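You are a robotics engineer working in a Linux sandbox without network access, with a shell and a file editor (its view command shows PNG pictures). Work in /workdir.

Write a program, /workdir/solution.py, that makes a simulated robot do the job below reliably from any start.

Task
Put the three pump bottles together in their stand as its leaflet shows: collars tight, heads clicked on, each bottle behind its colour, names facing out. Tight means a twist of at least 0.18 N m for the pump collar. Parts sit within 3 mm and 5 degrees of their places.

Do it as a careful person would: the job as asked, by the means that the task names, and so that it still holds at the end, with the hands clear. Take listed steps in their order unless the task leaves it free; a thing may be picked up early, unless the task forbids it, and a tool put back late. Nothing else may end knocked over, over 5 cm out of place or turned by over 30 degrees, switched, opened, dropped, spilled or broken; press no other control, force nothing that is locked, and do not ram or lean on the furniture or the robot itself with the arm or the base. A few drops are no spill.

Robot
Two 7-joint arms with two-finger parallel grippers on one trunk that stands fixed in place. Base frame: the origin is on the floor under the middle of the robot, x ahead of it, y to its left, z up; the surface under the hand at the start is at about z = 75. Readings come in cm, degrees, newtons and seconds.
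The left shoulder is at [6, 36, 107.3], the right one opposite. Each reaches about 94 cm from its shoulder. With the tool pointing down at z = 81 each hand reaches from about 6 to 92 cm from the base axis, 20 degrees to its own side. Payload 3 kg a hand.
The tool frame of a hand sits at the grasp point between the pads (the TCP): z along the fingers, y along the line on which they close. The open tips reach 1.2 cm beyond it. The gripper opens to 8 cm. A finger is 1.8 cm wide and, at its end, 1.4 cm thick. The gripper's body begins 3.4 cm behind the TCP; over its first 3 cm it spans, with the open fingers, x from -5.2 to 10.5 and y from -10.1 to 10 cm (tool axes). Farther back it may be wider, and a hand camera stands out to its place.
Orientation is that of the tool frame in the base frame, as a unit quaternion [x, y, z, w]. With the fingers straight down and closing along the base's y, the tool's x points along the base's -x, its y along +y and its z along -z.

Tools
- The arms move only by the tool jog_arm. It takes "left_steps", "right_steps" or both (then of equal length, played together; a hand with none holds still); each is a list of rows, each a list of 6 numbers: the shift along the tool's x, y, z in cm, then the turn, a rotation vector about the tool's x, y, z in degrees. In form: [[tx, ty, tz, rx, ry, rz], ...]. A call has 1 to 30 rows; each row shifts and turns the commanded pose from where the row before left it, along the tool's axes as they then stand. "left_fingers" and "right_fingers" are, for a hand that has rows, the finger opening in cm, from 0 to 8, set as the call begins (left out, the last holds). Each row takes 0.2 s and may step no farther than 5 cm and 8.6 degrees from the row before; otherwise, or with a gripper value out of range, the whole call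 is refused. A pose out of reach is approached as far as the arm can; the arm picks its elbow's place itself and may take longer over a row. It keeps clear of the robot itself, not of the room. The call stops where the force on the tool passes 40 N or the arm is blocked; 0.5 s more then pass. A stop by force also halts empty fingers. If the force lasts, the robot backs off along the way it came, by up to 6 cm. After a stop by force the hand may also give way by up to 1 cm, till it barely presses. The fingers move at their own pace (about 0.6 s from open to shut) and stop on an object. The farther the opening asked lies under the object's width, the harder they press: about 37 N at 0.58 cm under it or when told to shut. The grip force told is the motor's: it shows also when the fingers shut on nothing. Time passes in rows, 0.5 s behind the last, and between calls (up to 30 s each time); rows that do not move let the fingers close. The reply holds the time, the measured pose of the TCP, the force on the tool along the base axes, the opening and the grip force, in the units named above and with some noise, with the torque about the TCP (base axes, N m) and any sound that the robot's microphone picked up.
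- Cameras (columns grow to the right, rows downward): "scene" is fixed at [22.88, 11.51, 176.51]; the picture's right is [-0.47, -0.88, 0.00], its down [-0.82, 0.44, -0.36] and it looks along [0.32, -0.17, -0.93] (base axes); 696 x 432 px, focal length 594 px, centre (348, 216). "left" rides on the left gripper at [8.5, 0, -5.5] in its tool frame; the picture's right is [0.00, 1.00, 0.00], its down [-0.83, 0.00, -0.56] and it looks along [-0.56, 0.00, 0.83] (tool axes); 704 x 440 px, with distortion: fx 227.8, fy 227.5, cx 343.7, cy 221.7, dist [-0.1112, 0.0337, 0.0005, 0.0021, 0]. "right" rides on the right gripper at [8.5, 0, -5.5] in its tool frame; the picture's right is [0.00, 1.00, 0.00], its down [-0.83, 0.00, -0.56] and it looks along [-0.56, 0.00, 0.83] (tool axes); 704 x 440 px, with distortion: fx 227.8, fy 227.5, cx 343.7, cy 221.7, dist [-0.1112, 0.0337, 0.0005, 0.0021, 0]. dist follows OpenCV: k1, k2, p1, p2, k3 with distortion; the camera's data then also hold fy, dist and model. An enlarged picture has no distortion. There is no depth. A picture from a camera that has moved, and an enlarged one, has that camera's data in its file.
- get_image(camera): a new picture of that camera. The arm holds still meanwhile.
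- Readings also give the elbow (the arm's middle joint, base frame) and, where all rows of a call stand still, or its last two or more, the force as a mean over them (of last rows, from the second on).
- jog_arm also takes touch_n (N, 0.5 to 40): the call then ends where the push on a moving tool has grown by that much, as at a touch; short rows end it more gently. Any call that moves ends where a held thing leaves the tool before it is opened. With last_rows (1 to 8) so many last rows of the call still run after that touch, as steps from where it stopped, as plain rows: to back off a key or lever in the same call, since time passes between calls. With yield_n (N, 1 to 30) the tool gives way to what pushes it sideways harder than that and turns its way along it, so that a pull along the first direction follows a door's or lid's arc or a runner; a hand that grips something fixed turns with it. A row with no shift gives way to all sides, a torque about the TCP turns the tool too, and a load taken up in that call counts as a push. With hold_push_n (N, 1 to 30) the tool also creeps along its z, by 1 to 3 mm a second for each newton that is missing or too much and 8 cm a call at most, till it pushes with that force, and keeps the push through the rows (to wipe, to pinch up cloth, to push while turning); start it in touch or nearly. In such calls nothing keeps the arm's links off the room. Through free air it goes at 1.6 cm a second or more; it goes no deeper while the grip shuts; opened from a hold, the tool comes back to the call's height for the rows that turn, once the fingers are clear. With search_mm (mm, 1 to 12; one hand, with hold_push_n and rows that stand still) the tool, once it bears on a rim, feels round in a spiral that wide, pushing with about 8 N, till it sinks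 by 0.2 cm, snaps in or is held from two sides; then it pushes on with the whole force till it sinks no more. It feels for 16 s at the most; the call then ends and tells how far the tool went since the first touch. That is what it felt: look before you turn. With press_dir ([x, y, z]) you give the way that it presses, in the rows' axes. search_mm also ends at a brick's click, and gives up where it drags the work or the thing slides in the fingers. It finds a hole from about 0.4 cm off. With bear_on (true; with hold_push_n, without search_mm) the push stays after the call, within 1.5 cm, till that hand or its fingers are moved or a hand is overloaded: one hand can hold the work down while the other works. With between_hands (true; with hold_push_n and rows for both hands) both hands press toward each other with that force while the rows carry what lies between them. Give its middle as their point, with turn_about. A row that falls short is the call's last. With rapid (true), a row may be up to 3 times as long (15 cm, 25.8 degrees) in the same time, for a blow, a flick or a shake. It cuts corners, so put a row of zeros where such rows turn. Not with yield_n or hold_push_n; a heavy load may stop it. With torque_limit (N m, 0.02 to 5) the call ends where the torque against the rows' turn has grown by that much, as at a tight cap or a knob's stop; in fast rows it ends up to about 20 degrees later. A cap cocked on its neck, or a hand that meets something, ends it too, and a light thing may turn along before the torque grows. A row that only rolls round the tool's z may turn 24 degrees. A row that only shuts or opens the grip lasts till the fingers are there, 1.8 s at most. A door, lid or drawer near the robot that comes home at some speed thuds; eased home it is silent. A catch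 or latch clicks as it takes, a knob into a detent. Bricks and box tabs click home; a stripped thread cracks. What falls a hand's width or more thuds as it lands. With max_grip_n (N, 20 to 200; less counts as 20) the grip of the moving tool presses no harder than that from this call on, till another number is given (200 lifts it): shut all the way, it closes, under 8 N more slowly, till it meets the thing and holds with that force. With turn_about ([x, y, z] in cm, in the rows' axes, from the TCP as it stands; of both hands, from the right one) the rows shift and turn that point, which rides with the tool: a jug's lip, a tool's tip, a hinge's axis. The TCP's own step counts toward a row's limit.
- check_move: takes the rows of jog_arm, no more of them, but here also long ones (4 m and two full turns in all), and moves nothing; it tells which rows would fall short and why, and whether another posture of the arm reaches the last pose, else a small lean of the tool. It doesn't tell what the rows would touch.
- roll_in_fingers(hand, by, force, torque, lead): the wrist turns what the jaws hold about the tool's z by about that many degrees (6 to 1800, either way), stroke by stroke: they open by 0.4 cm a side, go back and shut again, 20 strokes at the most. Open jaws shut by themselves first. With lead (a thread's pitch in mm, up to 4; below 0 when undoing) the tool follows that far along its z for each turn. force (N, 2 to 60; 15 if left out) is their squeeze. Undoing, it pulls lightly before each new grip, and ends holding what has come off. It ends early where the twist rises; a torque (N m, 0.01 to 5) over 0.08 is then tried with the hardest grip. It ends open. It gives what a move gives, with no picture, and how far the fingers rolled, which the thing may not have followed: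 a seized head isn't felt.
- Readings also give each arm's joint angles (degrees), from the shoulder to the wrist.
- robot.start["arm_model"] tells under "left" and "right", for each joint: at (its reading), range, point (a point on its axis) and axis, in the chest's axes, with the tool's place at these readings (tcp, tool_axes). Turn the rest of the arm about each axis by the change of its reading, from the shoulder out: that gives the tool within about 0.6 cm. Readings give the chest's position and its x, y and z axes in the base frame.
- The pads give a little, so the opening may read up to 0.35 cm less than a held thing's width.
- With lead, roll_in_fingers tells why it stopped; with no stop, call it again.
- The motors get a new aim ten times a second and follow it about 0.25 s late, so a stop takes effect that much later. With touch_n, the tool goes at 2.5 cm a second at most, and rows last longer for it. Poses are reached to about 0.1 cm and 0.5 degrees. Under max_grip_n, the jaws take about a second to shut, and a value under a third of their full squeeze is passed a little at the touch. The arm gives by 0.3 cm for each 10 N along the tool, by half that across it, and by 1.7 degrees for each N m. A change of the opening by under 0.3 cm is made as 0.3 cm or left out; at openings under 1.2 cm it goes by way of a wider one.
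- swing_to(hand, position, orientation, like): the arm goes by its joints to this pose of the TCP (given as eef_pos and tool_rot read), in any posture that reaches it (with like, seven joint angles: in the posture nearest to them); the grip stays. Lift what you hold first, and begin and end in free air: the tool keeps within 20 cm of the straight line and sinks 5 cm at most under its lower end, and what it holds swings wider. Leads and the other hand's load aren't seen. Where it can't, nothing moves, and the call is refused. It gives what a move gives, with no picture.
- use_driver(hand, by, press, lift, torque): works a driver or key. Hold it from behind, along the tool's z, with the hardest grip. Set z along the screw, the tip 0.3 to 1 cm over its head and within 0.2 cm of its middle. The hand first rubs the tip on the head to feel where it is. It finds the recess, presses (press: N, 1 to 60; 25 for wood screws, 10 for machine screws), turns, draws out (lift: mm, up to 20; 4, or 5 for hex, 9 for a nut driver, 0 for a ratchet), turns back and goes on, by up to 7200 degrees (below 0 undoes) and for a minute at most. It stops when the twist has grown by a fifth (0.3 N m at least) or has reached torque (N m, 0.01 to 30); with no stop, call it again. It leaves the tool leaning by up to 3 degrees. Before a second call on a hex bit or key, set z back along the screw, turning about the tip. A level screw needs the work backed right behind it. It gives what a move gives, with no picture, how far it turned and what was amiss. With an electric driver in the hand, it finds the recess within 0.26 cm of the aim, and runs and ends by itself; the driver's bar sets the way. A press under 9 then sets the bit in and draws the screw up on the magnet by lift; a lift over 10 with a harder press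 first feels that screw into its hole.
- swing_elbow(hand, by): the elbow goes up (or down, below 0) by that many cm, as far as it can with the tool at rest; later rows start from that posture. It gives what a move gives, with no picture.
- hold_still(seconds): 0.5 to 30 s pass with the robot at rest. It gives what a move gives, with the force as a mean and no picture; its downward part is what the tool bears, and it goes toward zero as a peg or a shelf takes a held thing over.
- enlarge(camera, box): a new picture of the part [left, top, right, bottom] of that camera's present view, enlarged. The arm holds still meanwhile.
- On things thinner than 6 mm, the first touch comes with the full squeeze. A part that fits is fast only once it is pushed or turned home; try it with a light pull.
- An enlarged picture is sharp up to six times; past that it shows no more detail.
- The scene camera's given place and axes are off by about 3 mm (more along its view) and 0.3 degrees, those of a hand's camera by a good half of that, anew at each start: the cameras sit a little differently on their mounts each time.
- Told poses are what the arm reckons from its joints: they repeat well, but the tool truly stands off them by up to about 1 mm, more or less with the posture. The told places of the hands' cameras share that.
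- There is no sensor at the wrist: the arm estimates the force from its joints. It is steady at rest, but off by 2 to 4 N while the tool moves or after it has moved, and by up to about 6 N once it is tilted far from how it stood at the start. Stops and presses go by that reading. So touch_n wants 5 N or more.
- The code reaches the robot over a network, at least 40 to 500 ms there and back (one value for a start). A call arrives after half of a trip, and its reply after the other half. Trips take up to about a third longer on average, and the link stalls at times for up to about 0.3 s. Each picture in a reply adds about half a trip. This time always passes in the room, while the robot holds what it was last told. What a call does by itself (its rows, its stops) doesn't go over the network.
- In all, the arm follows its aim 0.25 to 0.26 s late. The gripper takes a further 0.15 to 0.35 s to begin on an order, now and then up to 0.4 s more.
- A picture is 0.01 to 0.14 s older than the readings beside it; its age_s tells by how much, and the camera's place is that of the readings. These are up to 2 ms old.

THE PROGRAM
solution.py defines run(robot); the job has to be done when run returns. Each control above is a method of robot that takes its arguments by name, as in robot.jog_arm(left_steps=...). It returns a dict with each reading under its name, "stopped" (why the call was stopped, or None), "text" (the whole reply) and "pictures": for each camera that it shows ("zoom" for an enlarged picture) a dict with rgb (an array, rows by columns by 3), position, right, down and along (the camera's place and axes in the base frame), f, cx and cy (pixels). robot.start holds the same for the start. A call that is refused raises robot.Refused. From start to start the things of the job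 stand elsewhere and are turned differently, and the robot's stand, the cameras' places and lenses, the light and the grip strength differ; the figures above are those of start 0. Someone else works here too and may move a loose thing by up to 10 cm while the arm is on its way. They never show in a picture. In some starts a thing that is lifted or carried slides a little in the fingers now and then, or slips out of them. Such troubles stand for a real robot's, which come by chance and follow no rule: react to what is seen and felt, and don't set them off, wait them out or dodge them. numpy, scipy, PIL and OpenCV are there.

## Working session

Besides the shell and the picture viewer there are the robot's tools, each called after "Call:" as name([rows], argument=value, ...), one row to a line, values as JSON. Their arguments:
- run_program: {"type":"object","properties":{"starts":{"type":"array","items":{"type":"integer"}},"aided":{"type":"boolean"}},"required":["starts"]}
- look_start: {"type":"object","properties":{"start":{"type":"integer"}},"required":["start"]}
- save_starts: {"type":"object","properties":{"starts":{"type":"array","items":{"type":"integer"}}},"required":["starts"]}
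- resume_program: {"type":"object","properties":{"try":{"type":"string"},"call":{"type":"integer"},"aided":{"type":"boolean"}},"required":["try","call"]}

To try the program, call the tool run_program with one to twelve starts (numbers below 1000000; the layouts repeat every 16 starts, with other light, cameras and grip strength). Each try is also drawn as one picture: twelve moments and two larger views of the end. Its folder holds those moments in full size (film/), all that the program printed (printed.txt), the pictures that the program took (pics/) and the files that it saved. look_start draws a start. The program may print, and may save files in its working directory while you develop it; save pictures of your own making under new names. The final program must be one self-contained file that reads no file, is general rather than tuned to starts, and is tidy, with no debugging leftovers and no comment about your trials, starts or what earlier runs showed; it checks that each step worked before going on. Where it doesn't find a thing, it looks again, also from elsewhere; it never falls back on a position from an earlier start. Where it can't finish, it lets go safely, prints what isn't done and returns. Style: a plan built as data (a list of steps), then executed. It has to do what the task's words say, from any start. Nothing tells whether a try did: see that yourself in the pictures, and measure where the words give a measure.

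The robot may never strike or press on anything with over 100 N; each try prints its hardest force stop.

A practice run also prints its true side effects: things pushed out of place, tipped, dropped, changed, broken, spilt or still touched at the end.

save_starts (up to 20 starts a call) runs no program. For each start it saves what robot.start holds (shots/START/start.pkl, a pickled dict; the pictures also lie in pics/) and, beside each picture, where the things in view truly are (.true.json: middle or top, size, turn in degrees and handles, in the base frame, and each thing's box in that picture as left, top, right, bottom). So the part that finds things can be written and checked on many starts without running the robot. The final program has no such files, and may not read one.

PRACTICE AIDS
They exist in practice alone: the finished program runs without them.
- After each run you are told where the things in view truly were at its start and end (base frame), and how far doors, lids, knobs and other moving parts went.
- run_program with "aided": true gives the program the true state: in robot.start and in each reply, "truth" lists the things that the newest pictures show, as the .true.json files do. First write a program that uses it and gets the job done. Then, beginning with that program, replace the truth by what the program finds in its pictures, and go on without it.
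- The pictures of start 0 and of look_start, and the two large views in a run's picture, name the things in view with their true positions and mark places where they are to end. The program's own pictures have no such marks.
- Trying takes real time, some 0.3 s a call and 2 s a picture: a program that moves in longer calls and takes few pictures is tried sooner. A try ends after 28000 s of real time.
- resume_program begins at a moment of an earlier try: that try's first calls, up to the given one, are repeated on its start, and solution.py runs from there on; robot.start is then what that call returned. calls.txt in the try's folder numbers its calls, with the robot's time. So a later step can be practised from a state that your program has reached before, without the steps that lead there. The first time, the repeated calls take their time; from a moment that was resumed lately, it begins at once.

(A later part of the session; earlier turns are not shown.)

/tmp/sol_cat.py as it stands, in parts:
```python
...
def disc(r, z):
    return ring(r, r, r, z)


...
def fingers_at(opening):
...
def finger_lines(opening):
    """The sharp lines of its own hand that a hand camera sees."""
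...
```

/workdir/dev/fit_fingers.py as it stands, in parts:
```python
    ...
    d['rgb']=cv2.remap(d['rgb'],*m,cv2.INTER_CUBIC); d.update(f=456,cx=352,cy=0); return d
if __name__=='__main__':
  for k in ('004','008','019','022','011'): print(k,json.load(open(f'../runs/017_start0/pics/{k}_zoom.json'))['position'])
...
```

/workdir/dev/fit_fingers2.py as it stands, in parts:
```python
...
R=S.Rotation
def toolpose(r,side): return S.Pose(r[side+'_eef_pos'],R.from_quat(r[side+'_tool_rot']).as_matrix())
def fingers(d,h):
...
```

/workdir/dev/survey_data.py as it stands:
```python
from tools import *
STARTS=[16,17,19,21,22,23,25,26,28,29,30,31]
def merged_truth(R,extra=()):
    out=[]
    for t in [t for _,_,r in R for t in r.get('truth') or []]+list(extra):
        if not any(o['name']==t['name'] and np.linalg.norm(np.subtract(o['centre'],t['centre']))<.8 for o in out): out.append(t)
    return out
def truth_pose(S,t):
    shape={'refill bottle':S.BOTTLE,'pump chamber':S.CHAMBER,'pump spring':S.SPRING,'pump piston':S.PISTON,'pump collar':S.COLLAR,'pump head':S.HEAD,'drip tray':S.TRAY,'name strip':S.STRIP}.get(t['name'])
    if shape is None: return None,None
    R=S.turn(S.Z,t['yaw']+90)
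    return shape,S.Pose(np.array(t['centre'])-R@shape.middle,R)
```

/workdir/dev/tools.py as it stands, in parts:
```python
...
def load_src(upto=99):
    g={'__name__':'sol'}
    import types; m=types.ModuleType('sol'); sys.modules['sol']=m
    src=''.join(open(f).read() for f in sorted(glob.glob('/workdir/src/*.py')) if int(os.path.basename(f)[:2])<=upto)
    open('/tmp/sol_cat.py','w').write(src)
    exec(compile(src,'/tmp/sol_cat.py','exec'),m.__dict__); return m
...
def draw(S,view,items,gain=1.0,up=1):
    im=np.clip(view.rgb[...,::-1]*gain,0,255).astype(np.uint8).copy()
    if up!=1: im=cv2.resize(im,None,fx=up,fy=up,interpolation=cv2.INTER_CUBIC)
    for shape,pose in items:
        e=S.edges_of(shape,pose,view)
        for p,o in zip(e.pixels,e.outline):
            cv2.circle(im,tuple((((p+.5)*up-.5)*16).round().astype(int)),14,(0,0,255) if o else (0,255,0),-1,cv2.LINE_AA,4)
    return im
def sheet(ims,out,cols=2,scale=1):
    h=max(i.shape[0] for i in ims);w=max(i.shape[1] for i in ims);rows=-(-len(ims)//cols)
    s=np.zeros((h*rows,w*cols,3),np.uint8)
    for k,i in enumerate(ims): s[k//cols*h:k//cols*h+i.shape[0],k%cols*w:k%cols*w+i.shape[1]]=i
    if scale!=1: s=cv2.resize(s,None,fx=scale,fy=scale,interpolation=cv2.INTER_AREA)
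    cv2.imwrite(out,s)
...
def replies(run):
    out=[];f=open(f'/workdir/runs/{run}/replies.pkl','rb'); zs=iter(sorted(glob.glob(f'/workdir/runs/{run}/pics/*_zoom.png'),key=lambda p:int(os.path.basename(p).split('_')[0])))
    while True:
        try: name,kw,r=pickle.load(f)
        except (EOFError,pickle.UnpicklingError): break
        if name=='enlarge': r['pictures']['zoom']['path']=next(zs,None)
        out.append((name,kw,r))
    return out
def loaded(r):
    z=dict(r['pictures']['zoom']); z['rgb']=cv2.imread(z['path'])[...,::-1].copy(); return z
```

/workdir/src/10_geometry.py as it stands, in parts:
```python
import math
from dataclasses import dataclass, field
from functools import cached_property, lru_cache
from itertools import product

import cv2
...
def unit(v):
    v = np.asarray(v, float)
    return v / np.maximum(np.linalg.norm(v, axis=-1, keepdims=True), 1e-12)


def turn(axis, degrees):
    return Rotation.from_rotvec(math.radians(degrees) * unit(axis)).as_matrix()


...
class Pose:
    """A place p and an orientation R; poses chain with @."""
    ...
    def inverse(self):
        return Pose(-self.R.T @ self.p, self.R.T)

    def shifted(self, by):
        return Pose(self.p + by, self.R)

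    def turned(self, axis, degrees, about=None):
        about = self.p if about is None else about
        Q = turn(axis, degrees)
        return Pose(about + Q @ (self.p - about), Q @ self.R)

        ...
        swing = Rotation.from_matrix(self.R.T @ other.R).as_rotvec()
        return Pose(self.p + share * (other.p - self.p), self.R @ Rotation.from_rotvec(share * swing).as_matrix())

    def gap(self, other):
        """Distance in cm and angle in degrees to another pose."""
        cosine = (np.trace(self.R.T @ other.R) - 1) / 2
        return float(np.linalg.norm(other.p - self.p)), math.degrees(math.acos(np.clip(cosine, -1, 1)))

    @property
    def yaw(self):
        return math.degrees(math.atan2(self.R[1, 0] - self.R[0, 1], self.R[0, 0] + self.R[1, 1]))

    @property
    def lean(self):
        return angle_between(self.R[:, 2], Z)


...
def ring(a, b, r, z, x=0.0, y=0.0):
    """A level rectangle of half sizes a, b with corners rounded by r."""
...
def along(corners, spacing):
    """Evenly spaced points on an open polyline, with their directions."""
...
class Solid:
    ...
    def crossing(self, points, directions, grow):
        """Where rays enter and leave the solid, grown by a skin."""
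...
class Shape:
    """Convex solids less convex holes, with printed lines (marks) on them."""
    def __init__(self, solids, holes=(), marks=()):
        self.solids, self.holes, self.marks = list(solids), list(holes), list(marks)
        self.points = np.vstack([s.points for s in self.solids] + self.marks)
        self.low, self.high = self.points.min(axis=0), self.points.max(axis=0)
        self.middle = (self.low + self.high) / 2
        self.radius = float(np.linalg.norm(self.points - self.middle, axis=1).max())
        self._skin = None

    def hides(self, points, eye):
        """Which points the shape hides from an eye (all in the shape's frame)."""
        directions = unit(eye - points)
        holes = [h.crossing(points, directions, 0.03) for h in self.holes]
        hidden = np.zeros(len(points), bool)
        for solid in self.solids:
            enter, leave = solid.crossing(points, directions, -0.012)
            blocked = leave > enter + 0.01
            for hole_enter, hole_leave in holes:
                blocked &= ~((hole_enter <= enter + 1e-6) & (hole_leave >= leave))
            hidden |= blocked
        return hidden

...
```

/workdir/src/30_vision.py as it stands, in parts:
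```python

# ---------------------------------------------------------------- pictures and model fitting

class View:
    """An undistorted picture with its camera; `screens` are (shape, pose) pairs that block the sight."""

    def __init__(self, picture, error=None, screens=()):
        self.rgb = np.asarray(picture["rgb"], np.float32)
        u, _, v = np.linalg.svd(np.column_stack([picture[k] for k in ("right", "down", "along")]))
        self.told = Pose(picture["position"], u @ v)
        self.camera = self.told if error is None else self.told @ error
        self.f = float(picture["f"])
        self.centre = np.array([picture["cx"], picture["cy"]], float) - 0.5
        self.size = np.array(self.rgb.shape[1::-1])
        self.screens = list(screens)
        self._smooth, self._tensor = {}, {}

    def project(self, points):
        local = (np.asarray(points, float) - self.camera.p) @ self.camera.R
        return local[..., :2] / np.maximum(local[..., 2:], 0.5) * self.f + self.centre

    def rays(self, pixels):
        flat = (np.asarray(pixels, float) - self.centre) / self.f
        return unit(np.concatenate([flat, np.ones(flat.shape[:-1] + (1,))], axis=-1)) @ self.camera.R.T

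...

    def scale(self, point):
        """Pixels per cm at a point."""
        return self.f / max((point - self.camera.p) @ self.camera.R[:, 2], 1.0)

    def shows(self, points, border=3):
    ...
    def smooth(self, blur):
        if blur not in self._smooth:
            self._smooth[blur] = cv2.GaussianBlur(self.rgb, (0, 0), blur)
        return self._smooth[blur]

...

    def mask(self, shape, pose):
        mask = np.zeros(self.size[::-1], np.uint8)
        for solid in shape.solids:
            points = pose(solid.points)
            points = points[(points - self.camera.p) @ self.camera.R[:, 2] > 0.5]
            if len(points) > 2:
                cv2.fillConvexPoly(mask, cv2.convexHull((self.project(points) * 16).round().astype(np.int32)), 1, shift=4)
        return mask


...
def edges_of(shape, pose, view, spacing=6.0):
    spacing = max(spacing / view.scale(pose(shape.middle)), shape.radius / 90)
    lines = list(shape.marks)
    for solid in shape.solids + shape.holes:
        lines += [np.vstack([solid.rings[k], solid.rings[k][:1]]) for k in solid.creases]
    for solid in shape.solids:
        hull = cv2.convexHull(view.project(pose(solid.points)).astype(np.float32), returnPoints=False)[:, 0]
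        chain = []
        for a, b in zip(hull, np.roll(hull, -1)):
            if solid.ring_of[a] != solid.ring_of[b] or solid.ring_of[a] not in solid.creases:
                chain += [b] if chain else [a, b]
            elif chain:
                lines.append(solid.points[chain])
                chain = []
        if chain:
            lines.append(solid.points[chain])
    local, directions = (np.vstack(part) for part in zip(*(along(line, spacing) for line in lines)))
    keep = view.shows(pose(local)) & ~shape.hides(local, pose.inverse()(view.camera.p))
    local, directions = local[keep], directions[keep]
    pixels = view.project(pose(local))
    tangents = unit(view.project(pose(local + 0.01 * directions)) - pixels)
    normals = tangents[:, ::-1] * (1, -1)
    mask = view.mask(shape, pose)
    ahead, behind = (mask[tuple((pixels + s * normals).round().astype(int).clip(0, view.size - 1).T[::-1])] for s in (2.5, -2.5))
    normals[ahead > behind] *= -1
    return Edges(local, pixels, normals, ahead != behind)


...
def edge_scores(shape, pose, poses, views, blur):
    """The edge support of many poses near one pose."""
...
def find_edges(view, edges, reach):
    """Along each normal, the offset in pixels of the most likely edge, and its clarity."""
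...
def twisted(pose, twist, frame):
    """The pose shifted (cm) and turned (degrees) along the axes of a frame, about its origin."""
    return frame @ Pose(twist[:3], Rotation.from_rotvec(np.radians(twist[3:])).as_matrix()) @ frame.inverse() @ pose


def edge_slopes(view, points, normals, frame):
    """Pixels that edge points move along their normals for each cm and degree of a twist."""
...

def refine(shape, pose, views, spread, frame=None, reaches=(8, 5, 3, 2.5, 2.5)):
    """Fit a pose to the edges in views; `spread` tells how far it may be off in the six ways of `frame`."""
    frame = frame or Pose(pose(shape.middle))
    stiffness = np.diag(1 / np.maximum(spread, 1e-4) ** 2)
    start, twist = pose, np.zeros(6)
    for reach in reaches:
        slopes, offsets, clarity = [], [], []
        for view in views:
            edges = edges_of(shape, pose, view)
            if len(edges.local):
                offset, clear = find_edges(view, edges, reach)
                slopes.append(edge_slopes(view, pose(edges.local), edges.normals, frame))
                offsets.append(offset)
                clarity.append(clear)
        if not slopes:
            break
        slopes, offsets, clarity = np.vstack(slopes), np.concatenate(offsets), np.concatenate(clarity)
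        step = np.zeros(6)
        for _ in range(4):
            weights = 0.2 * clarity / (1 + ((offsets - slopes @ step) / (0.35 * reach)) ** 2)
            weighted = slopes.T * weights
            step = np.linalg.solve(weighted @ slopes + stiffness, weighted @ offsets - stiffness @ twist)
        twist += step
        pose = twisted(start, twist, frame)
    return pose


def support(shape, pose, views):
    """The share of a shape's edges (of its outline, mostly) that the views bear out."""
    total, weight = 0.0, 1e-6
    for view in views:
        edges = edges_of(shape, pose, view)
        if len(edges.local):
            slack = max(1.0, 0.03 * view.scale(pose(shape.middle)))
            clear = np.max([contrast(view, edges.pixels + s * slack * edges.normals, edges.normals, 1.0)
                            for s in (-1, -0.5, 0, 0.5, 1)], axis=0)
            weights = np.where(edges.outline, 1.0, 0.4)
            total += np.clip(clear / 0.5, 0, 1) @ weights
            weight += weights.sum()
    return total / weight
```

```bash
cd /workdir && python3 - <<'E'
import re
p='src/10_geometry.py'; s=open(p).read()
s=s.replace('''import math
from dataclasses import dataclass, field
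from functools import cached_property, lru_cache
from itertools import product
''','''import copy
import math
from dataclasses import dataclass
from functools import cached_property, lru_cache
from itertools import product
''')
s=s.replace('''        self._skin = None

    def hides(self, points, eye):
        """Which points the shape hides from an eye (all in the shape's frame)."""
        directions = unit(eye - points)
        holes = [h.crossing(points, directions, 0.03) for h in self.holes]
        hidden = np.zeros(len(points), bool)
        for solid in self.solids:
''','''
    def hides(self, points, eye):
        """Which points the shape hides from an eye (all in the shape's frame)."""
        directions = unit(eye - points)
        hidden = np.zeros(len(points), bool)
        if not np.any(np.linalg.norm(np.cross(self.middle - points, directions), axis=1) < self.radius):
            return hidden
        holes = [h.crossing(points, directions, 0.03) for h in self.holes]
        for solid in self.solids:
''')
s=s[:s.index('    @property\n    def skin')]+'''    @cached_property
    def skin(self):
        """Points spread over the sides, for clearance tests."""
        spacing, layers = 0.5 + self.radius / 25, []
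        for solid in self.solids:
            for a, b in zip(solid.rings, solid.rings[1:]):
                count = math.ceil(np.linalg.norm(a - b, axis=1).max() / spacing)
                for share in np.linspace(0, 1, count + 1):
                    between = a + share * (b - a)
                    layers.append(along(np.vstack([between, between[:1]]), spacing)[0])
                    if len(a) == 4:
                        layers.append(between)
        return np.vstack(layers)

    @cached_property
    def filled(self):
        return Shape(self.solids)


def clearance(these, those, enough=3.0):
    """About the least distance between two lists of bodies, each a (shape, pose) pair."""
    least = enough
    for a, b in product(these, those):
        if np.linalg.norm(a[1](a[0].middle) - b[1](b[0].middle)) - a[0].radius - b[0].radius < least:
            for (shape, pose), (other, other_pose) in ((a, b), (b, a)):
                points = (pose.inverse() @ other_pose)(other.skin)
                points = points[np.all((points > shape.low - least) & (points < shape.high + least), axis=1)]
                if len(points):
                    least = min(least, shape.outside(points).min())
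            if least < 0:
                break
    return least
'''
open(p,'w').write(s)

p='src/30_vision.py'; s=open(p).read()
s=s.replace('''class View:
    """An undistorted picture with its camera; `screens` are (shape, pose) pairs that block the sight."""

    def __init__(self, picture, error=None, screens=()):
        self.rgb = np.asarray(picture["rgb"], np.float32)
        u, _, v = np.linalg.svd(np.column_stack([picture[k] for k in ("right", "down", "along")]))
        self.told = Pose(picture["position"], u @ v)
        self.camera = self.told if error is None else self.told @ error
''','''def camera_of(picture):
    u, _, v = np.linalg.svd(np.column_stack([picture[k] for k in ("right", "down", "along")]))
    return Pose(picture["position"], u @ v)


class View:
    """An undistorted picture with its camera's pose; `screens` are the bodies that block the sight."""

    def __init__(self, picture, camera, screens=()):
        self.rgb = np.asarray(picture["rgb"], np.float32)
        self.camera = camera
''')
s=s.replace('''    def project(self, points):''','''    def behind(self, bodies):
        view = copy.copy(self)
        view.screens = self.screens + list(bodies)
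        return view

    def project(self, points):''')
i=s.index('    def rays(self'); j=s.index('    def scale(self')
s=s[:i]+s[j:]
s=s.replace('''    def mask(self, shape, pose):
        mask = np.zeros(self.size[::-1], np.uint8)
        for solid in shape.solids:
            points = pose(solid.points)
            points = points[(points - self.camera.p) @ self.camera.R[:, 2] > 0.5]
            if len(points) > 2:
                cv2.fillConvexPoly(mask, cv2.convexHull((self.project(points) * 16).round().astype(np.int32)), 1, shift=4)
        return mask
''','''    def mask(self, bodies):
        mask = np.zeros(self.size[::-1], np.uint8)
        for points in (pose(solid.points) for shape, pose in bodies for solid in shape.solids):
            points = points[(points - self.camera.p) @ self.camera.R[:, 2] > 0.5]
            if len(points) > 2:
                cv2.fillConvexPoly(mask, cv2.convexHull((self.project(points) * 16).round().astype(np.int32)), 1, shift=4)
        return mask

    @cached_property
    def tints(self):
        """Per pixel: lightness, blueness and greenness."""
        red, green, blue = np.moveaxis(np.log(self.smooth(1.0) + 4), -1, 0)
        return np.dstack([(red + green + blue) / 3, blue - red, green - (red + blue) / 2])

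    def sample(self, image, points):
        """The values of an image at the pixels of points; NaN outside the picture."""
        columns, rows = np.moveaxis(self.project(points).round().astype(int), -1, 0)
        inside = (columns >= 0) & (columns < self.size[0]) & (rows >= 0) & (rows < self.size[1])
        values = image[rows * inside, columns * inside]
        values[~inside] = np.nan
        return values
''')
s=s.replace('view.mask(shape, pose)','view.mask([(shape, pose)])')
i=s.index('def refine(');j=s.index('def support(')
s=s[:i]+'''def refine(shape, pose, views, spread, frame=None, reaches=(8, 5, 3, 2.5, 2.5)):
    """Fit a pose to the edges in views; `spread` tells how far it may be off in the six ways of `frame`.

    A seventh unknown lets the whole outline swell a little, so that this isn't taken for a change of distance.
    """
    frame = frame or Pose(pose(shape.middle), pose.R)
    stiffness = np.diag(1 / np.maximum([*spread, 0.015], 1e-4) ** 2)
    start, twist = pose, np.zeros(7)
    for reach in reaches:
        slopes, offsets, clarity = [], [], []
        for view in views:
            edges = edges_of(shape, pose, view)
            if len(edges.local):
                offset, clear = find_edges(view, edges, reach)
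                swell = edges.outline * view.scale(pose(shape.middle))
                slopes.append(np.column_stack([edge_slopes(view, pose(edges.local), edges.normals, frame), swell]))
                offsets.append(offset - swell * twist[6])
                clarity.append(clear)
        if not slopes:
            break
        slopes, offsets, clarity = np.vstack(slopes), np.concatenate(offsets), np.concatenate(clarity)
        step = np.zeros(7)
        for _ in range(4):
            weights = 0.2 * clarity / (1 + ((offsets - slopes @ step) / (0.35 * reach)) ** 2)
            weighted = slopes.T * weights
            step = np.linalg.solve(weighted @ slopes + stiffness, weighted @ offsets - stiffness @ twist)
        twist += step
        pose = twisted(start, twist[:6], frame)
    return pose


'''+s[j:]
open(p,'w').write(s)
E
cat > src/40_kinds.py <<'E'


# ---------------------------------------------------------------- the kinds of parts

# Lightness, blueness and greenness against the board's wood: means, then spreads.
PAINTS = {"board": ((0.0, 0.0, 0.0), (0.35, 0.08, 0.022)),
          "shade": ((-0.6, 0.03, 0.0), (0.3, 0.13, 0.035)),
          "table": ((-0.4, -0.4, 0.08), (0.4, 0.2, 0.06)),
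          "holder": ((-0.1, 0.0, -0.08), (0.35, 0.12, 0.03)),
          "dark": ((-0.9, 0.45, -0.08), (0.4, 0.2, 0.05)),
          "grey": ((-0.1, 0.45, -0.07), (0.35, 0.13, 0.03)),
          "white": ((0.7, 0.42, -0.06), (0.35, 0.13, 0.03)),
          "amber": ((-0.5, -1.35, 0.56), (0.35, 0.45, 0.2)),
          "cream": ((0.05, -0.08, 0.085), (0.35, 0.11, 0.028)),
          "blue": ((-0.8, 0.65, -0.29), (0.4, 0.3, 0.09)),
          "teal": ((-0.4, 1.0, 0.28), (0.4, 0.3, 0.12))}

DOWN = np.diag([-1.0, 1.0, -1.0])


def hand_at(place, yaw=0.0, tilt=0.0):
    """A tool pose: fingers down and camera toward the robot, then tilted (camera up) and turned."""
    return Pose(place, turn(Z, yaw) @ DOWN @ turn(Y, tilt))


@dataclass(frozen=True, eq=False)
class Grip:
    tool: Pose
    width: float
    cost: float


def grips_across(width, level, spins=(0,), tilts=(0,), cost=0.0):
    """Grips across a part's axis that bring the lowest corner of the fingers down to a level."""
    grips = []
    for spin, tilt in product(spins, tilts):
        lean = math.radians(tilt)
        corner = 0.65 * abs(math.cos(lean)) + 0.9 * abs(math.sin(lean))
        for back in (0.0, 0.3, 0.6) if tilt else (0.0,):
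            pads = hand_at((0, 0, level + corner), spin, tilt) @ Pose((0, 0, -0.6))
            aside = turn(Z, spin) @ X * math.copysign(back, tilt)
            grips.append(Grip(pads.shifted(aside), width, cost + abs(tilt) / 30 + back))
    return grips


def grips_on_wall(width, x, y, z, tilts):
    """Grips on a long wall near its ends, with the wrist leaning out beyond that end."""
    return [Grip(hand_at((x, end * y, z), 90 * end, tilt), width, abs(tilt - tilts[0]) / 10)
            for end in (1, -1) for tilt in tilts]


@dataclass(frozen=True, eq=False)
class Kind:
    """`period` is the turn about its axis after which it is the same; `rests` are the ways it can lie, best first."""
    name: str
    shape: Shape
    paints: tuple
    period: float
    rests: tuple
    grips: tuple = ()

    @property
    def round(self):
        return self.period < 30

    def likenesses(self, pose):
        return [pose @ Pose(R=turn(Z, spin)) for spin in np.arange(0, 360, self.period)]


def tipped(axis, *angles):
    return tuple(turn(axis, angle) for angle in angles)


SLANTS = (0, 15, -15, 30, -30, 45, -45, 55, -55)
ALL_ROUND = tuple(range(-165, 181, 15))
BOTTLE_GRIPS = (*grips_across(2.72, 11.05, range(0, 90, 15), SLANTS[:5]), *grips_across(5.2, 7.5, tilts=SLANTS, cost=2))

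STAND_KIND = Kind("stand", STAND, ("grey", "white"), 360, tipped(Y, 0))
AMBER, CREAM, BLUE = (Kind(f"{paint} bottle", BOTTLE, (paint,), 90, tipped(Y, 0, 90), BOTTLE_GRIPS)
                      for paint in ("amber", "cream", "blue"))
CHAMBER_KIND = Kind("chamber", CHAMBER, ("white", "grey"), 15, tipped(Y, 0, 85, 30, 60),
                    (*grips_across(1.95, 11.7, tilts=SLANTS), *grips_across(1.95, 9.2, tilts=ALL_ROUND, cost=3)))
SPRING_KIND = Kind("spring", SPRING, ("dark",), 15, tipped(Y, 0, 90, 30, 60), grips_across(1.24, 1.75, tilts=SLANTS))
PISTON_KIND = Kind("piston", PISTON, ("teal",), 15, tipped(Y, 0, 95, 30, 60, 180),
                   (*grips_across(0.8, 2.5, tilts=SLANTS), *grips_across(1.38, 0.1, tilts=ALL_ROUND, cost=3)))
COLLAR_KIND = Kind("collar", COLLAR, ("dark",), 15, tipped(Y, 0, 90, 180),
                   (*grips_across(3.5, 1.1), *grips_across(3.5, 0.3, tilts=ALL_ROUND, cost=3)))
HEAD_KIND = Kind("head", HEAD, ("dark",), 360, tipped(Y, 0, -20, 180) + tipped(X, 90, -90),
                 (*grips_across(2.6, 0.85, (0, 180)), *grips_across(2.6, 0.85, (30, -30, 150, -150), cost=0.5),
                  *grips_across(2.6, 0.6, tilts=ALL_ROUND, cost=3)))
TRAY_KIND = Kind("drip tray", TRAY, ("white", "grey"), 180, tipped(Y, 0, 25, 90),
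                 grips_on_wall(0.2, -1.33, 8.76, 2.4, (55, 50, 60)))
STRIP_KIND = Kind("name strip", STRIP, ("white", "grey"), 360, tipped(Y, 0, 90),
                  grips_on_wall(0.4, 0, 9.3, 3.5, (50, 45, 55)))
KIT = (STAND_KIND, AMBER, BLUE, CREAM, TRAY_KIND, STRIP_KIND,
       *3 * [CHAMBER_KIND], *3 * [PISTON_KIND], *3 * [COLLAR_KIND], *3 * [HEAD_KIND], *3 * [SPRING_KIND])
E
cat > src/50_search.py <<'E'


# ---------------------------------------------------------------- finding things

def grid(xs, ys, z=0.0):
    return np.stack(np.broadcast_arrays(xs[:, None], ys[None, :], z), axis=-1).astype(float)


def find_board(views):
    """The pose of the pale board on the darker table, and how well the pictures bear it out."""
    rim, ways = along(ring(16, 40, 0, 0)[[0, 1, 2, 3, 0]], 3.0)
    inward = np.cross(Z, ways)
    places = grid(np.arange(30.0, 85), np.arange(-30.0, 30), TABLE_LEVEL + BOARD_THICKNESS).reshape(-1, 1, 3)
    guesses = []
    for yaw in np.arange(-12, 13, 2):
        R, scores = turn(Z, yaw), 0
        for view in views:
            tints = cv2.GaussianBlur(view.tints, (0, 0), 2)
            paleness = np.where(view.mask(view.screens), np.nan, tints @ (0.3, 1, 0))
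            inner, outer = (view.sample(paleness, places + (rim + side * inward) @ R.T) for side in (1, -1))
            scores = scores + np.nansum(np.tanh((inner - outer) / 0.2), axis=1)
        guesses.append((scores.max(), Pose(places[scores.argmax(), 0], R)))
    pose = refine(BOARD, max(guesses, key=lambda guess: guess[0])[1], views, (1, 1, 0.5, 0, 0, 2), reaches=(10, 8, 5, 3, 2.5))
    return pose, support(BOARD, pose, views)


def floor_under(points, bodies):
    """The highest level of the bodies at each point's place."""
    levels = np.full(len(points), -np.inf)
    for shape, pose in bodies:
        local = pose.inverse()(points)
        over = np.flatnonzero(np.all((local[:, :2] > shape.low[:2]) & (local[:, :2] < shape.high[:2]), axis=1))
        for z in np.unique([solid.points[:, 2].max() for solid in shape.solids] + [hole.points[:, 2].min() for hole in shape.holes]):
            local[:, 2] = z - 0.01
            inside = over[shape.outside(local[over]) < 0]
            levels[inside] = np.maximum(levels[inside], pose.p[2] + z)
    return levels


def resting(shape, R):
    """The shape's pose when it stands so on level zero, with its middle over the origin."""
    return Pose(-(R @ shape.middle) * (1, 1, 0) - (shape.points @ R.T)[:, 2].min() * Z, R)


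class Search:
    """Finds things in a set of pictures: first where their colour fills space, then by their edges."""
    CELL = 0.3

    def __init__(self, views, board):
        self.board, self.views, self.shares = board, [], {}
        wood = board(grid(np.arange(-15.0, 15), np.arange(-39.0, 39)).reshape(-1, 3))
        means, spreads = np.float32(list(PAINTS.values())).transpose(1, 0, 2)
        for view in views:
            tints = view.sample(view.tints, wood[view.shows(wood)])
            if len(tints) > 50:
                tints = tints[np.abs(tints[:, 1] - np.percentile(tints[:, 1], 35)) < 0.15]
                off = (view.tints[::2, ::2, None] - np.median(tints, axis=0) - means) / spreads
                odds = (1 + (off ** 2).sum(axis=-1) / 6) ** -4.5 / spreads.prod(axis=1)
                self.shares[view] = odds / odds.sum(axis=-1, keepdims=True)
                self.views.append(view)
        self.cells = board(grid(np.arange(-24, 24, self.CELL), np.arange(-62, 62, self.CELL)))

    def painted(self, kind, known):
        """For each view, how likely each pixel is of a kind's colours; NaN where something known is seen."""
        maps = {}
        for view in self.views:
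            share = self.shares[view][..., [list(PAINTS).index(paint) for paint in kind.paints]].sum(axis=-1)
            share = cv2.warpAffine(share, 2.0 * np.eye(2, 3), tuple(map(int, view.size)), borderMode=cv2.BORDER_REPLICATE)
            maps[view] = np.where(cv2.dilate(view.mask(view.screens + known), np.ones((3, 3))), np.float32("nan"), share)
        return maps

    @staticmethod
    def fullness(maps, points):
        """How surely the colour fills each point, by all the views that show it."""
        votes = np.log(0.1 + 0.9 * np.array([view.sample(share, points) for view, share in maps.items()]))
        return np.exp((np.nansum(votes, axis=0) - 0.5) / (np.isfinite(votes).sum(axis=0) + 0.25))

    def sections(self, shape, pose):
        """Three levels through a shape, each with a pattern that rewards its inside and punishes its border."""
        span = self.CELL * np.arange(-(cells := math.ceil((shape.radius + 1) / self.CELL)), cells + 1)
        levels = np.linspace(0, pose(shape.points)[:, 2].max(), 14)[1:-1]
        outside = np.array([shape.filled.outside(pose.inverse()(grid(span, span, z)).reshape(-1, 3)) for z in levels])
        outside = outside.reshape(len(levels), len(span), len(span))
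        volume = np.cumsum((outside < 0.05).sum(axis=(1, 2)))
        for k in np.searchsorted(volume, volume[-1] * np.array([0.12, 0.5, 0.88])):
            inside, border = outside[k] < 0.05, (outside[k] > 0.3) & (outside[k] < 1.0)
            yield levels[k], np.float32(inside / inside.sum() - 0.8 * border / border.sum())

    def guesses(self, kind, maps, floor, count):
        """The likeliest poses of a kind for each way that it can lie, as (score, pose)."""
        found = []
        for R in kind.rests:
            rest = resting(kind.shape, R)
            layers = [(np.float32(self.fullness(maps, floor + level * Z)), pattern) for level, pattern in self.sections(kind.shape, rest)]
            middle = (len(layers[0][1]) - 1) / 2
            yaws = np.arange(0, kind.period if R[2, 2] > 0.99 else 360, 5 if kind.shape.radius > 8 else 15)
            scores = np.array([sum(cv2.filter2D(full, -1, cv2.warpAffine(pattern, cv2.getRotationMatrix2D((middle, middle), float(yaw), 1), pattern.shape))
                                   for full, pattern in layers) / 3 for yaw in yaws])
            best = scores.max(axis=0)
            for _ in range(count):
                i, j = np.unravel_index(best.argmax(), best.shape)
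                found.append((best[i, j], Pose(floor[i, j], self.board.R @ turn(Z, yaws[scores[:, i, j].argmax()])) @ rest))
                best[np.linalg.norm((floor - floor[i, j])[..., :2], axis=-1) < 0.5 + kind.shape.radius / 2] = -1
        return sorted(found, key=lambda guess: -guess[0])

    def best_views(self, shape, pose, known):
        points = pose(shape.skin[::len(shape.skin) // 30 + 1])
        views = [view.behind(known) for view in self.views]
        return sorted(views, key=lambda view: -view.shows(points).mean() * view.scale(pose(shape.middle)))[:4]

    def rating(self, kind, pose, maps, known):
        """From 0 to 1, how well the colours and the edges bear out a thing of a kind at a pose."""
        inside, around = [], []
        for view, share in maps.items():
            mask = view.mask([(kind.shape, pose)])
            inside.append(share[mask > 0])
            around.append(share[cv2.dilate(mask, np.ones((11, 11))) > cv2.dilate(mask, np.ones((3, 3)))])
        inside, around = (np.nansum(part) / (np.isfinite(part).sum() + 20) for part in map(np.concatenate, (inside, around)))
        return max(inside - around, 0) * support(kind.shape, pose, self.best_views(kind.shape, pose, known))

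    def find(self, kind, count, supports, known):
        """Up to `count` separate things of a kind, as (rating, pose)."""
        maps = self.painted(kind, known)
        floor = self.cells.copy()
        floor[..., 2] = floor_under(floor.reshape(-1, 3), supports).reshape(floor.shape[:2]).clip(self.board.p[2] - BOARD_THICKNESS)
        guesses, rated, found = self.guesses(kind, maps, floor, count + 2), [], []
        for score, pose in guesses[:4 + 4 * count]:
            if score > 0.4 * guesses[0][0]:
                spread = (0.5, 0.5, 0.5, 8, 8, 0 if kind.round else 10)
                pose = refine(kind.shape, pose, self.best_views(kind.shape, pose, known), spread, reaches=(6, 4, 3, 2.5))
                rated.append((self.rating(kind, pose, maps, known), pose))
        for rating, pose in sorted(rated, key=lambda guess: -guess[0]):
            if all(np.linalg.norm((pose(kind.shape.middle) - other(kind.shape.middle))[:2]) > min(kind.shape.radius, 2) for _, other in found):
                found.append((rating, pose))
        return found[:count + 1]
E
cat > dev/t_search.py <<'E'
from survey_data import *
import time,sys
S=load_src(50)
def cal(v):
    sh=S.finger_lines(8.0); told=v.camera; g=np.arange(-.48,.5,.04)
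    poses=[S.Pose(told.R@q) for q in S.product(g,g,g)]
    po=poses[S.edge_scores(sh,S.Pose(),poses,[v],2.0).argmax()]
    po=S.refine(sh,po,[v],np.array([.3,.3,.3,0,0,.3]),frame=told,reaches=(5,3,2.5,2.5))
    return po.inverse()@told,S.support(sh,po,[v])
def views_of(k):
    R=replies(f'018_start{k}'); r0=R[0][2]; V={}
    for side,idx in (('right',(1,2,10,11,12,13,14)),('left',(3,4,5,6,7,8,9))):
        tool=S.Pose(r0[side+'_eef_pos'],S.Rotation.from_quat(r0[side+'_tool_rot']).as_matrix())
        told=tool.inverse()@S.camera_of(r0['pictures'][side])
        mount,q=cal(S.View(loaded(R[idx[0]][2]),told)); err=told.inverse()@mount
        for i in idx[1:]:
            p=loaded(R[i][2]); cam=S.camera_of(p)@err; t=cam@mount.inverse()
            V[i]=S.View(p,cam,[(S.fingers_at(8.0),t),(S.PALM,t)])
    return R,V
NAMES={'amber bottle':'refill bottle','cream bottle':'refill bottle','blue bottle':'refill bottle','drip tray':'drip tray','name strip':'name strip'}
if __name__=='__main__':
  for k in map(int,sys.argv[1:]):
    R,V=views_of(k); T=merged_truth(R); t0=time.time()
    board,q=S.find_board([V[2],V[4]]); print(k,'board',board.p,round(board.yaw,2),round(q,2),round(time.time()-t0,1))
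    views=[V[i] for i in (5,6,7,10,11,12,2,4)]
    board=S.refine(S.BOARD,board,views,(1,1,.5,0,0,2),reaches=(5,3,2.5)); print('   ',board.p,round(board.yaw,2))
    se=S.Search(views,board); known=[]; supports=[(S.TABLE,board),(S.Shape(S.BOARD.solids[:1]),board)]; items=[]
    for kind in dict.fromkeys(S.KIT):
        n=S.KIT.count(kind); t0=time.time(); f=se.find(kind,n,supports,known); out=[]
        for j,(q,po) in enumerate(f):
            c=po(kind.shape.middle); tt=[t for t in T if t['name']==NAMES.get(kind.name,'pump '+kind.name)]
            e=min([c-t['centre'] for t in tt],key=np.linalg.norm) if tt else c-board((8.26,0,0))-kind.shape.middle
            out.append(f"{q:.2f}"+(f"/{np.linalg.norm(e[:2]):.2f},{e[2]:+.2f}" if np.linalg.norm(e)<2.5 else '/-')+(f"/L{po.lean:.0f}" if po.lean>4 else '') if j<n else f'({q:.2f})')
            if j<n:
                items.append((kind.shape,po))
                (supports if kind is S.STAND_KIND else known).append((kind.shape,po))
        print(f'    {kind.name[:7]:8s}',*out,f'{time.time()-t0:.0f}s',end=' |' if n==1 else '\n')
    sheet([draw(S,V[i],items,1.3) for i in (6,11)],f'../v/s{k}.png',2)
E
cd dev && time python3 t_search.py 16 26
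```

```text
16 board [55.572 -9.019 76.005] 0.18 0.86 1.0
    [55.58  -8.951 76.003] 0.11
    stand    0.55/0.30,-0.05/L10 (0.09) 1s |    amber b  0.73/0.05,-0.24 (0.32) 1s |    blue bo  0.74/0.18,-0.33 (0.32) 1s |    cream b  0.23/1.24,-0.41 (0.20) 1s |    drip tr  0.75/0.12,+0.42/L28 (0.40) 3s |    name st  0.61/0.03,-0.05 (0.35) 3s |    chamber  0.37/0.09,-0.12 0.30/0.03,-0.20 0.29/0.13,-0.18 (0.23) 2s
    piston   0.63/0.11,-0.27 0.61/0.03,-0.18 0.55/0.06,-0.27 2s
    collar   0.55/- 0.55/- 0.53/0.08,-0.14 (0.25) 2s
    head     0.51/- 0.44/-/L5 0.41/0.19,-0.12 (0.25) 3s
    spring   0.48/0.14,-0.33 0.45/0.02,-0.20 0.44/0.12,-0.31 (0.26) 2s
26 board [50.009 -3.927 76.032] 1.73 0.61 0.9
    [50.083 -3.905 76.037] 2.12
    stand    0.55/-/L10 (0.04) 2s |    amber b  0.78/0.12,-0.25 (0.13) 1s |    blue bo  0.62/0.15,-0.32 (0.18) 1s |    cream b  0.22/-/L87 (0.14) 1s |    drip tr  0.80/0.07,-0.32 (0.41) 3s |    name st  0.63/0.07,-0.20 (0.34) 2s |    chamber  0.38/0.05,-0.16 0.36/0.02,-0.14 0.32/0.06,-0.11 (0.21) 2s
    piston   0.67/0.04,-0.18 0.67/0.09,-0.23 0.35/0.16,-1.19 2s
    collar   0.59/-/L177 0.58/- 0.55/0.09,-0.27 (0.20) 2s
    head     0.53/-/L5 0.47/- 0.24/- (0.17) 3s
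    spring   0.51/0.05,-0.38 0.48/0.08,-0.26 0.41/0.03,-0.92 (0.32) 2s
real	0m48.325s
user	0m51.454s
sys	0m0.688s
```

```bash
cd /workdir/dev && python3 - <<'E'
from t_search import *
R,V=views_of(26)
board,q=S.find_board([V[2],V[4]])
a=cv2.imread('../v/s16.png')
ims=[a[:,:704],a[:,704:]]+[draw(S,V[i],[(S.BOARD,board)],1.5) for i in (2,4)]
sheet(ims,'../v/a.png',2)
E
```

```text
(no output)
```

View /workdir/v/a.png

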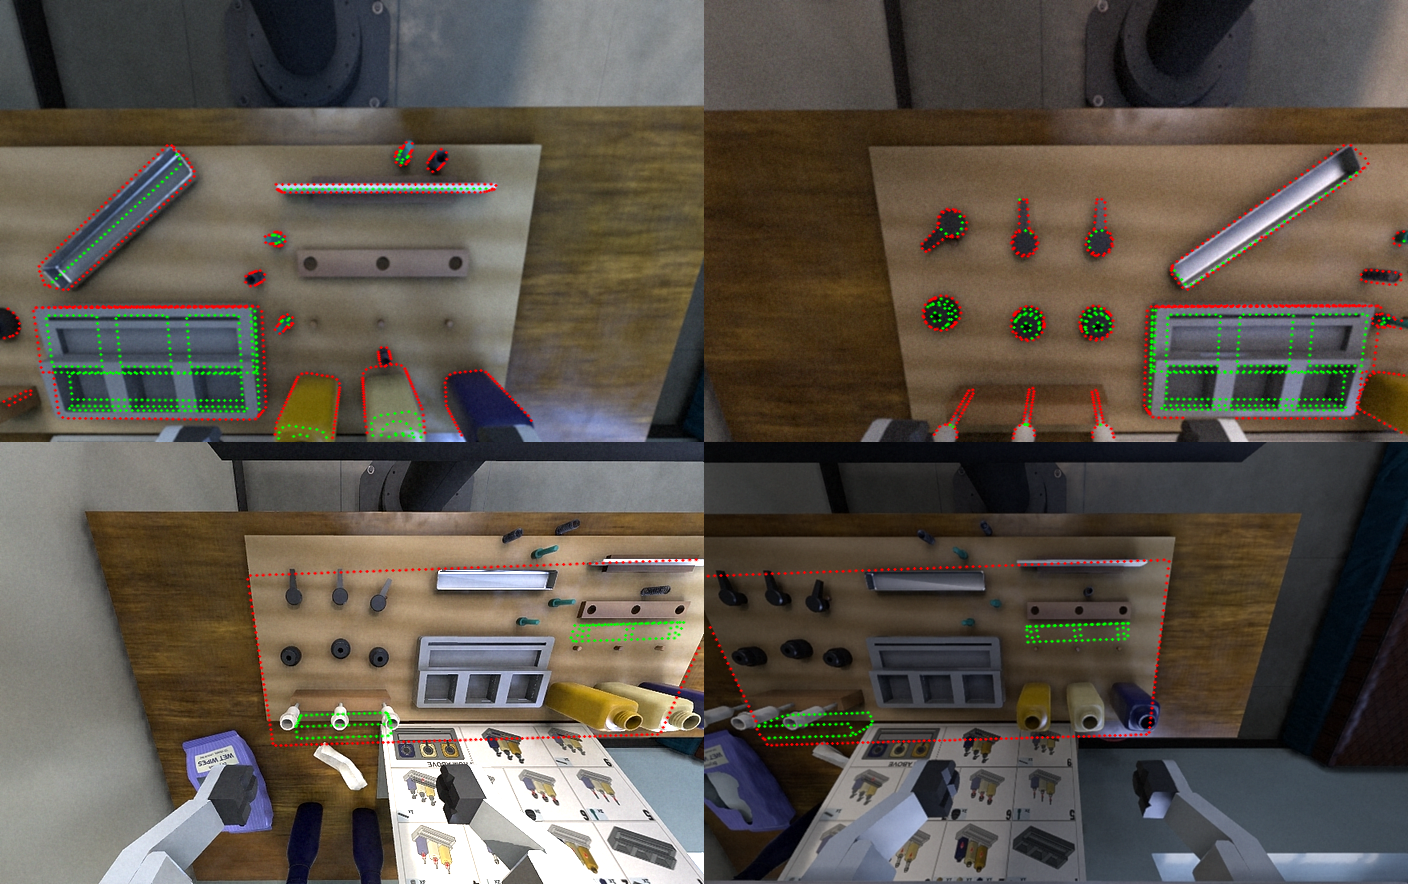

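```bash
cd /workdir/dev && cat > t_cal.py <<'E'
from t_search import *
rows=[];errs=[]
for k in STARTS:
    R=replies(f'018_start{k}'); r0=R[0][2]; T=merged_truth(R)
    X=[t for t in T if t['name']=='refill bottle'][0]['centre']
    x0=min((56,61,66,71,76),key=lambda x:abs(x-X[0])); ys=min((-14,-9,-4,1),key=lambda y:abs(y+17.5-X[1]))
    board=S.Pose((x0-10.5,ys,76.2))
    _,V=views_of(k)
    for side,i0,idx in (('right',1,(10,11,12,13,14)),('left',3,(5,6,7,8,9))):
        tool=S.Pose(r0[side+'_eef_pos'],S.Rotation.from_quat(r0[side+'_tool_rot']).as_matrix())
        told=tool.inverse()@S.camera_of(r0['pictures'][side])
        mount,q=cal(S.View(loaded(R[i0][2]),told))
        # camera translation (tool frame) that makes the true board fit
        vs=[V[i] for i in idx[:3]]
        b=S.refine(S.BOARD,board,vs,(1,1,1,0,0,0),reaches=(5,3,2.5,2.5))
        st=board@S.Pose((8.26,0,0)); s=S.refine(S.STAND,st,[V[i] for i in idx[3:]],(1,1,1,0,0,2),reaches=(12,8,5,3,2.5))
        print(k,side,'mount-told',(mount.p-told.p).round(2),round(q,2),'board',(b.p-board.p).round(2),'stand',(s.p-st.p).round(2),round(s.yaw,1),round(S.support(S.STAND,s,[V[i] for i in idx[3:]]),2))
        rows.append([*(mount.p-told.p),*(b.p-board.p),*(s.p-st.p)])
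rows=np.array(rows); print(rows.mean(0),rows.std(0),sep='\n')
E
python3 t_cal.py
```

```text
16 right mount-told [-0.24  0.03  0.04] 0.96 board [ 0.05 -0.04 -0.26] stand [ 0.16  0.09 -0.34] 0.3 0.88
16 left mount-told [-0.12  0.11  0.33] 0.85 board [ 0.07  0.1  -0.14] stand [ 0.11 -0.02 -0.18] 0.3 0.91
17 right mount-told [ 0.03 -0.01 -0.09] 0.97 board [-0.04 -0.08 -0.19] stand [ 0.08  0.06 -0.3 ] 0.2 0.93
17 left mount-told [ 0.12 -0.19  0.02] 0.96 board [ 0.02  0.1  -0.18] stand [ 0.06 -0.03 -0.15] 0.1 0.93
19 right mount-told [-0.4  -0.11  0.29] 0.98 board [ 0.02  0.16 -0.21] stand [ 0.05  0.1  -0.22] -0.0 0.93
19 left mount-told [-0.08 -0.14  0.07] 0.95 board [ 0.16 -0.05 -0.16] stand [ 0.   -0.18  0.01] 0.2 0.89
21 right mount-told [-0.46 -0.01  0.08] 0.97 board [ 0.14  0.04 -0.17] stand [ 0.09  0.07 -0.15] -0.1 0.89
21 left mount-told [-0.11  0.09  0.13] 0.95 board [-0.01  0.07 -0.22] stand [ 0.03 -0.01 -0.19] 0.1 0.9
22 right mount-told [ 0.13  0.06 -0.01] 0.98 board [ 0.01 -0.12 -0.2 ] stand [ 0.07 -0.05 -0.3 ] -0.1 0.93
22 left mount-told [-0.01 -0.1   0.05] 0.95 board [ 0.15 -0.1  -0.13] stand [ 0.15 -0.13 -0.17] 0.1 0.89
23 right mount-told [ 0.15  0.23 -0.23] 0.97 board [ 0.13 -0.09 -0.2 ] stand [ 0.16  0.01 -0.26] -0.2 0.96
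23 left mount-told [-0.31  0.18  0.13] 0.93 board [ 0.09  0.02 -0.19] stand [ 0.18  0.07 -0.35] 0.1 0.91
25 right mount-told [ 0.19 -0.06 -0.11] 0.96 board [ 0.06 -0.06 -0.14] stand [ 0.16 -0.04 -0.32] 0.0 0.94
25 left mount-told [-0.11 -0.21  0.16] 0.97 board [ 0.01  0.1  -0.16] stand [ 0.14  0.04 -0.31] 0.0 0.92
26 right mount-told [ 0.01 -0.01  0.07] 0.93 board [ 0.07 -0.07 -0.21] stand [ 0.14  0.01 -0.26] -0.2 0.91
26 left mount-told [ 0.19  0.17 -0.16] 0.9 board [ 0.04  0.07 -0.23] stand [ 0.04 -0.05 -0.18] 0.2 0.92
28 right mount-told [ 0.07  0.03 -0.27] 0.96 board [-0.04  0.07 -0.22] stand [ 0.09  0.04 -0.35] -0.0 0.95
28 left mount-told [ 0.2  -0.02  0.03] 0.93 board [ 0.11 -0.15 -0.13] stand [ 0.18 -0.03 -0.15] 0.4 0.95
29 right mount-told [0.12 0.08 0.05] 0.93 board [-0.01 -0.06 -0.14] stand [ 0.08 -0.04 -0.28] -0.1 0.93
29 left mount-told [-0.22  0.07  0.26] 0.95 board [ 0.06 -0.01 -0.15] stand [ 0.17 -0.02 -0.24] 0.1 0.9
30 right mount-told [-0.02  0.22  0.02] 1.0 board [ 0.11 -0.04 -0.19] stand [ 0.1  -0.12 -0.25] -0.3 0.95
30 left mount-told [0.18 0.15 0.23] 0.93 board [ 0.04  0.16 -0.17] stand [ 0.14  0.07 -0.28] -0.1 0.9
31 right mount-told [-0.18  0.05  0.11] 0.96 board [ 0.12  0.03 -0.11] stand [ 0.08  0.03 -0.13] -0.2 0.9
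31 left mount-told [-0.13 -0.14  0.26] 0.99 board [-0.02  0.03 -0.2 ] stand [ 0.11 -0.03 -0.22] 0.0 0.92
[-0.041  0.02   0.06   0.055  0.003 -0.179  0.107 -0.007 -0.232]
[0.188 0.121 0.154 0.059 0.086 0.037 0.049 0.07  0.085]
```

```bash
cd /workdir/dev && cat dimfit.py | head -40
```

```text
from tools import *
from scipy.spatial import cKDTree
from scipy.optimize import least_squares
S=load_src(30)
def T(v): return S.Pose(v[:3],S.Rotation.from_rotvec(np.radians(v[3:6])).as_matrix())
def dimfit(build,p0,sig,views,reaches=(8,5,3,2.5)):
    """build(dict)-> list of (view, shape, pose), sets view.camera"""
    names=list(sig); x=np.array([p0[n] for n in names],float); x0=x.copy(); sg=np.array([sig[n] for n in names])
    def D(x): return {**p0,**dict(zip(names,x))}
    for reach in reaches:
        obs=[]
        for v,sh,po in build(D(x)):
            e=S.edges_of(sh,po,v)
            if len(e.local)==0: obs.append(None); continue
            o,c=S.find_edges(v,e,reach); k=c>.15
            obs.append(((e.pixels+o[:,None]*e.normals)[k],e.normals[k],c[k],e.pixels[k]))
        def res(x):
            out=[]
            for (v,sh,po),ob in zip(build(D(x)),obs):
                if ob is None: continue
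                q,n,c,p=ob
                e=S.edges_of(sh,po,v,spacing=5)
                f=lambda P,N:np.hstack([P,6*(N[:,:1]**2-N[:,1:]**2),12*N[:,:1]*N[:,1:]])
                d,i=cKDTree(f(e.pixels,e.normals)).query(f(p,n))
                out.append(np.where(d<8,((q-e.pixels[i])*e.normals[i]).sum(1)*np.sign((n*e.normals[i]).sum(1)),np.nan))
            return np.concatenate(out)
        c=np.concatenate([o[2] for o in obs if o is not None])
        r=res(x); J=np.column_stack([(res(x+h)-r)/h.max() for h in np.eye(len(x))*np.minimum(sg/10,.01)])
        ok=np.isfinite(r)&np.isfinite(J).all(1)&(np.abs(J).max(1)<400); r=r[ok];J=J[ok];c=c[ok]; st=np.zeros(len(x))
        for _ in range(8):
            w=.2*c/(1+((r+J@st)/(.3*reach))**2); H=(J.T*w)@J+np.diag(1/sg**2)
            st=np.linalg.solve(H,-(J.T*w)@r-(x-x0)/sg**2)
        x=x+st
        print('reach',reach,'n',len(r),'median',np.median(np.abs(r+J@st)).round(3))
    sd=np.sqrt(np.diag(np.linalg.inv(H)))
    print(' '.join(f'{n}={a:.3f}({b:.3f})' for n,a,b in zip(names,x,sd)))
    return D(x)
```

```bash
cd /workdir/dev && cat > t_cal2.py <<'E'
from t_search import *
out={'near':[], 'far':[], 'both':[]}
for k in STARTS:
    R,V=views_of(k); T=merged_truth(R)
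    for t in T:
        if t['name'] not in ('pump spring','pump piston','pump collar') or t['tilt']>1: continue
        sh,po=truth_pose(S,t)
        for far,near in (((5,6,7,4),(8,9)),((10,11,12,2),(13,14))):
            c=po(sh.middle)[None]
            for key,idx in (('near',near),('far',far)):
                vs=[V[i] for i in idx if V[i].shows(c,30)[0]]
                if len(vs)<len(idx): continue
                g=np.arange(-.3,.31,.05); ps=[po.shifted(q) for q in S.product(g,g,g)]
                p=ps[S.edge_scores(sh,po,ps,vs,2.0 if key=='near' else 1.0).argmax()]
                p=S.refine(sh,p,vs,(.5,.5,.5,0,0,0),reaches=(4,3,2.5))
                out[key].append((t['name'],*(p.p-po.p)))
for key in ('near','far'):
  for n in ('pump spring','pump piston','pump collar'):
    a=np.array([o[1:] for o in out[key] if o[0]==n])
    if len(a): print(key,n,len(a),np.median(a,0),a.std(0))
E
python3 t_cal2.py
```

```text
near pump spring 4 [ 0.021  0.029 -0.076] [0.031 0.092 0.121]
near pump piston 7 [ 0.023 -0.011 -0.103] [0.032 0.054 0.107]
far pump spring 29 [ 0.015 -0.016 -0.218] [0.078 0.076 0.114]
far pump piston 31 [ 0.039  0.031 -0.129] [0.057 0.074 0.073]
far pump collar 12 [ 0.06  -0.035 -0.21 ] [0.049 0.068 0.052]
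```

```bash
cd /workdir/dev && cat > t_cal3.py <<'E'
from t_search import *
rows=[]
for k in STARTS:
    R,V=views_of(k); T=merged_truth(R)
    X=[t for t in T if t['name']=='refill bottle'][0]['centre']
    x0=min((56,61,66,71,76),key=lambda x:abs(x-X[0])); ys=min((-14,-9,-4,1),key=lambda y:abs(y+17.5-X[1]))
    board=S.Pose((x0-10.5,ys,76.2))
    items=[truth_pose(S,t) for t in T if t['name'] in ('pump spring','pump piston','pump collar') and t['tilt']<1]
    items+=[(S.Shape([],marks=[S.disc(.72,1.1)+(-5,25+j*7.5,0)]),board) for j in (-1,0,1)]
    for i,v in V.items():
        for sh,po in items:
            c=po(sh.middle)
            if not v.shows(c[None],40)[0]: continue
            fr=S.Pose(c,v.camera.R); g=np.arange(-.4,.41,.04); ps=[po.shifted(v.camera.R@(a,b,0)) for a in g for b in g]
            p=ps[S.edge_scores(sh,po,ps,[v],2.0 if v.scale(c)>18 else 1.0).argmax()]
            p=S.refine(sh,p,[v],(.5,.5,0,0,0,0),frame=fr,reaches=(3,2.5))
            if S.support(sh,p,[v])<.6: continue
            l=v.camera.inverse()(c); e=v.camera.R.T@(p.p-po.p); rows.append([*l,*e[:2],k,i])
rows=np.array(rows); np.save('/tmp/cal3.npy',rows)
x,y,z,ex,ey=rows[:,:5].T; o=0*x
A=np.vstack([np.column_stack([o+1,o,x/z,x,o,z,o]),np.column_stack([o,o+1,y/z,o,y,o,z])]); b=np.r_[ex,ey]
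w=np.ones(len(b))
for _ in range(10):
    H=(A.T*w)@A; s=np.linalg.solve(H,(A.T*w)@b); r=b-A@s; w=1/(1+(r/.15)**2)
print(len(x),'dx dy dray sx sy rx ry');print(s*100,np.sqrt(np.diag(np.linalg.inv(H)))*r.std()*100,r.std())
E
python3 t_cal3.py
```

```text
662 dx dy dray sx sy rx ry
[-0.213 -2.034  0.285 -0.633 -0.5    0.021  0.037] [2.393 3.139 4.462 0.124 0.146 0.07  0.083] 0.10391334785167594
```

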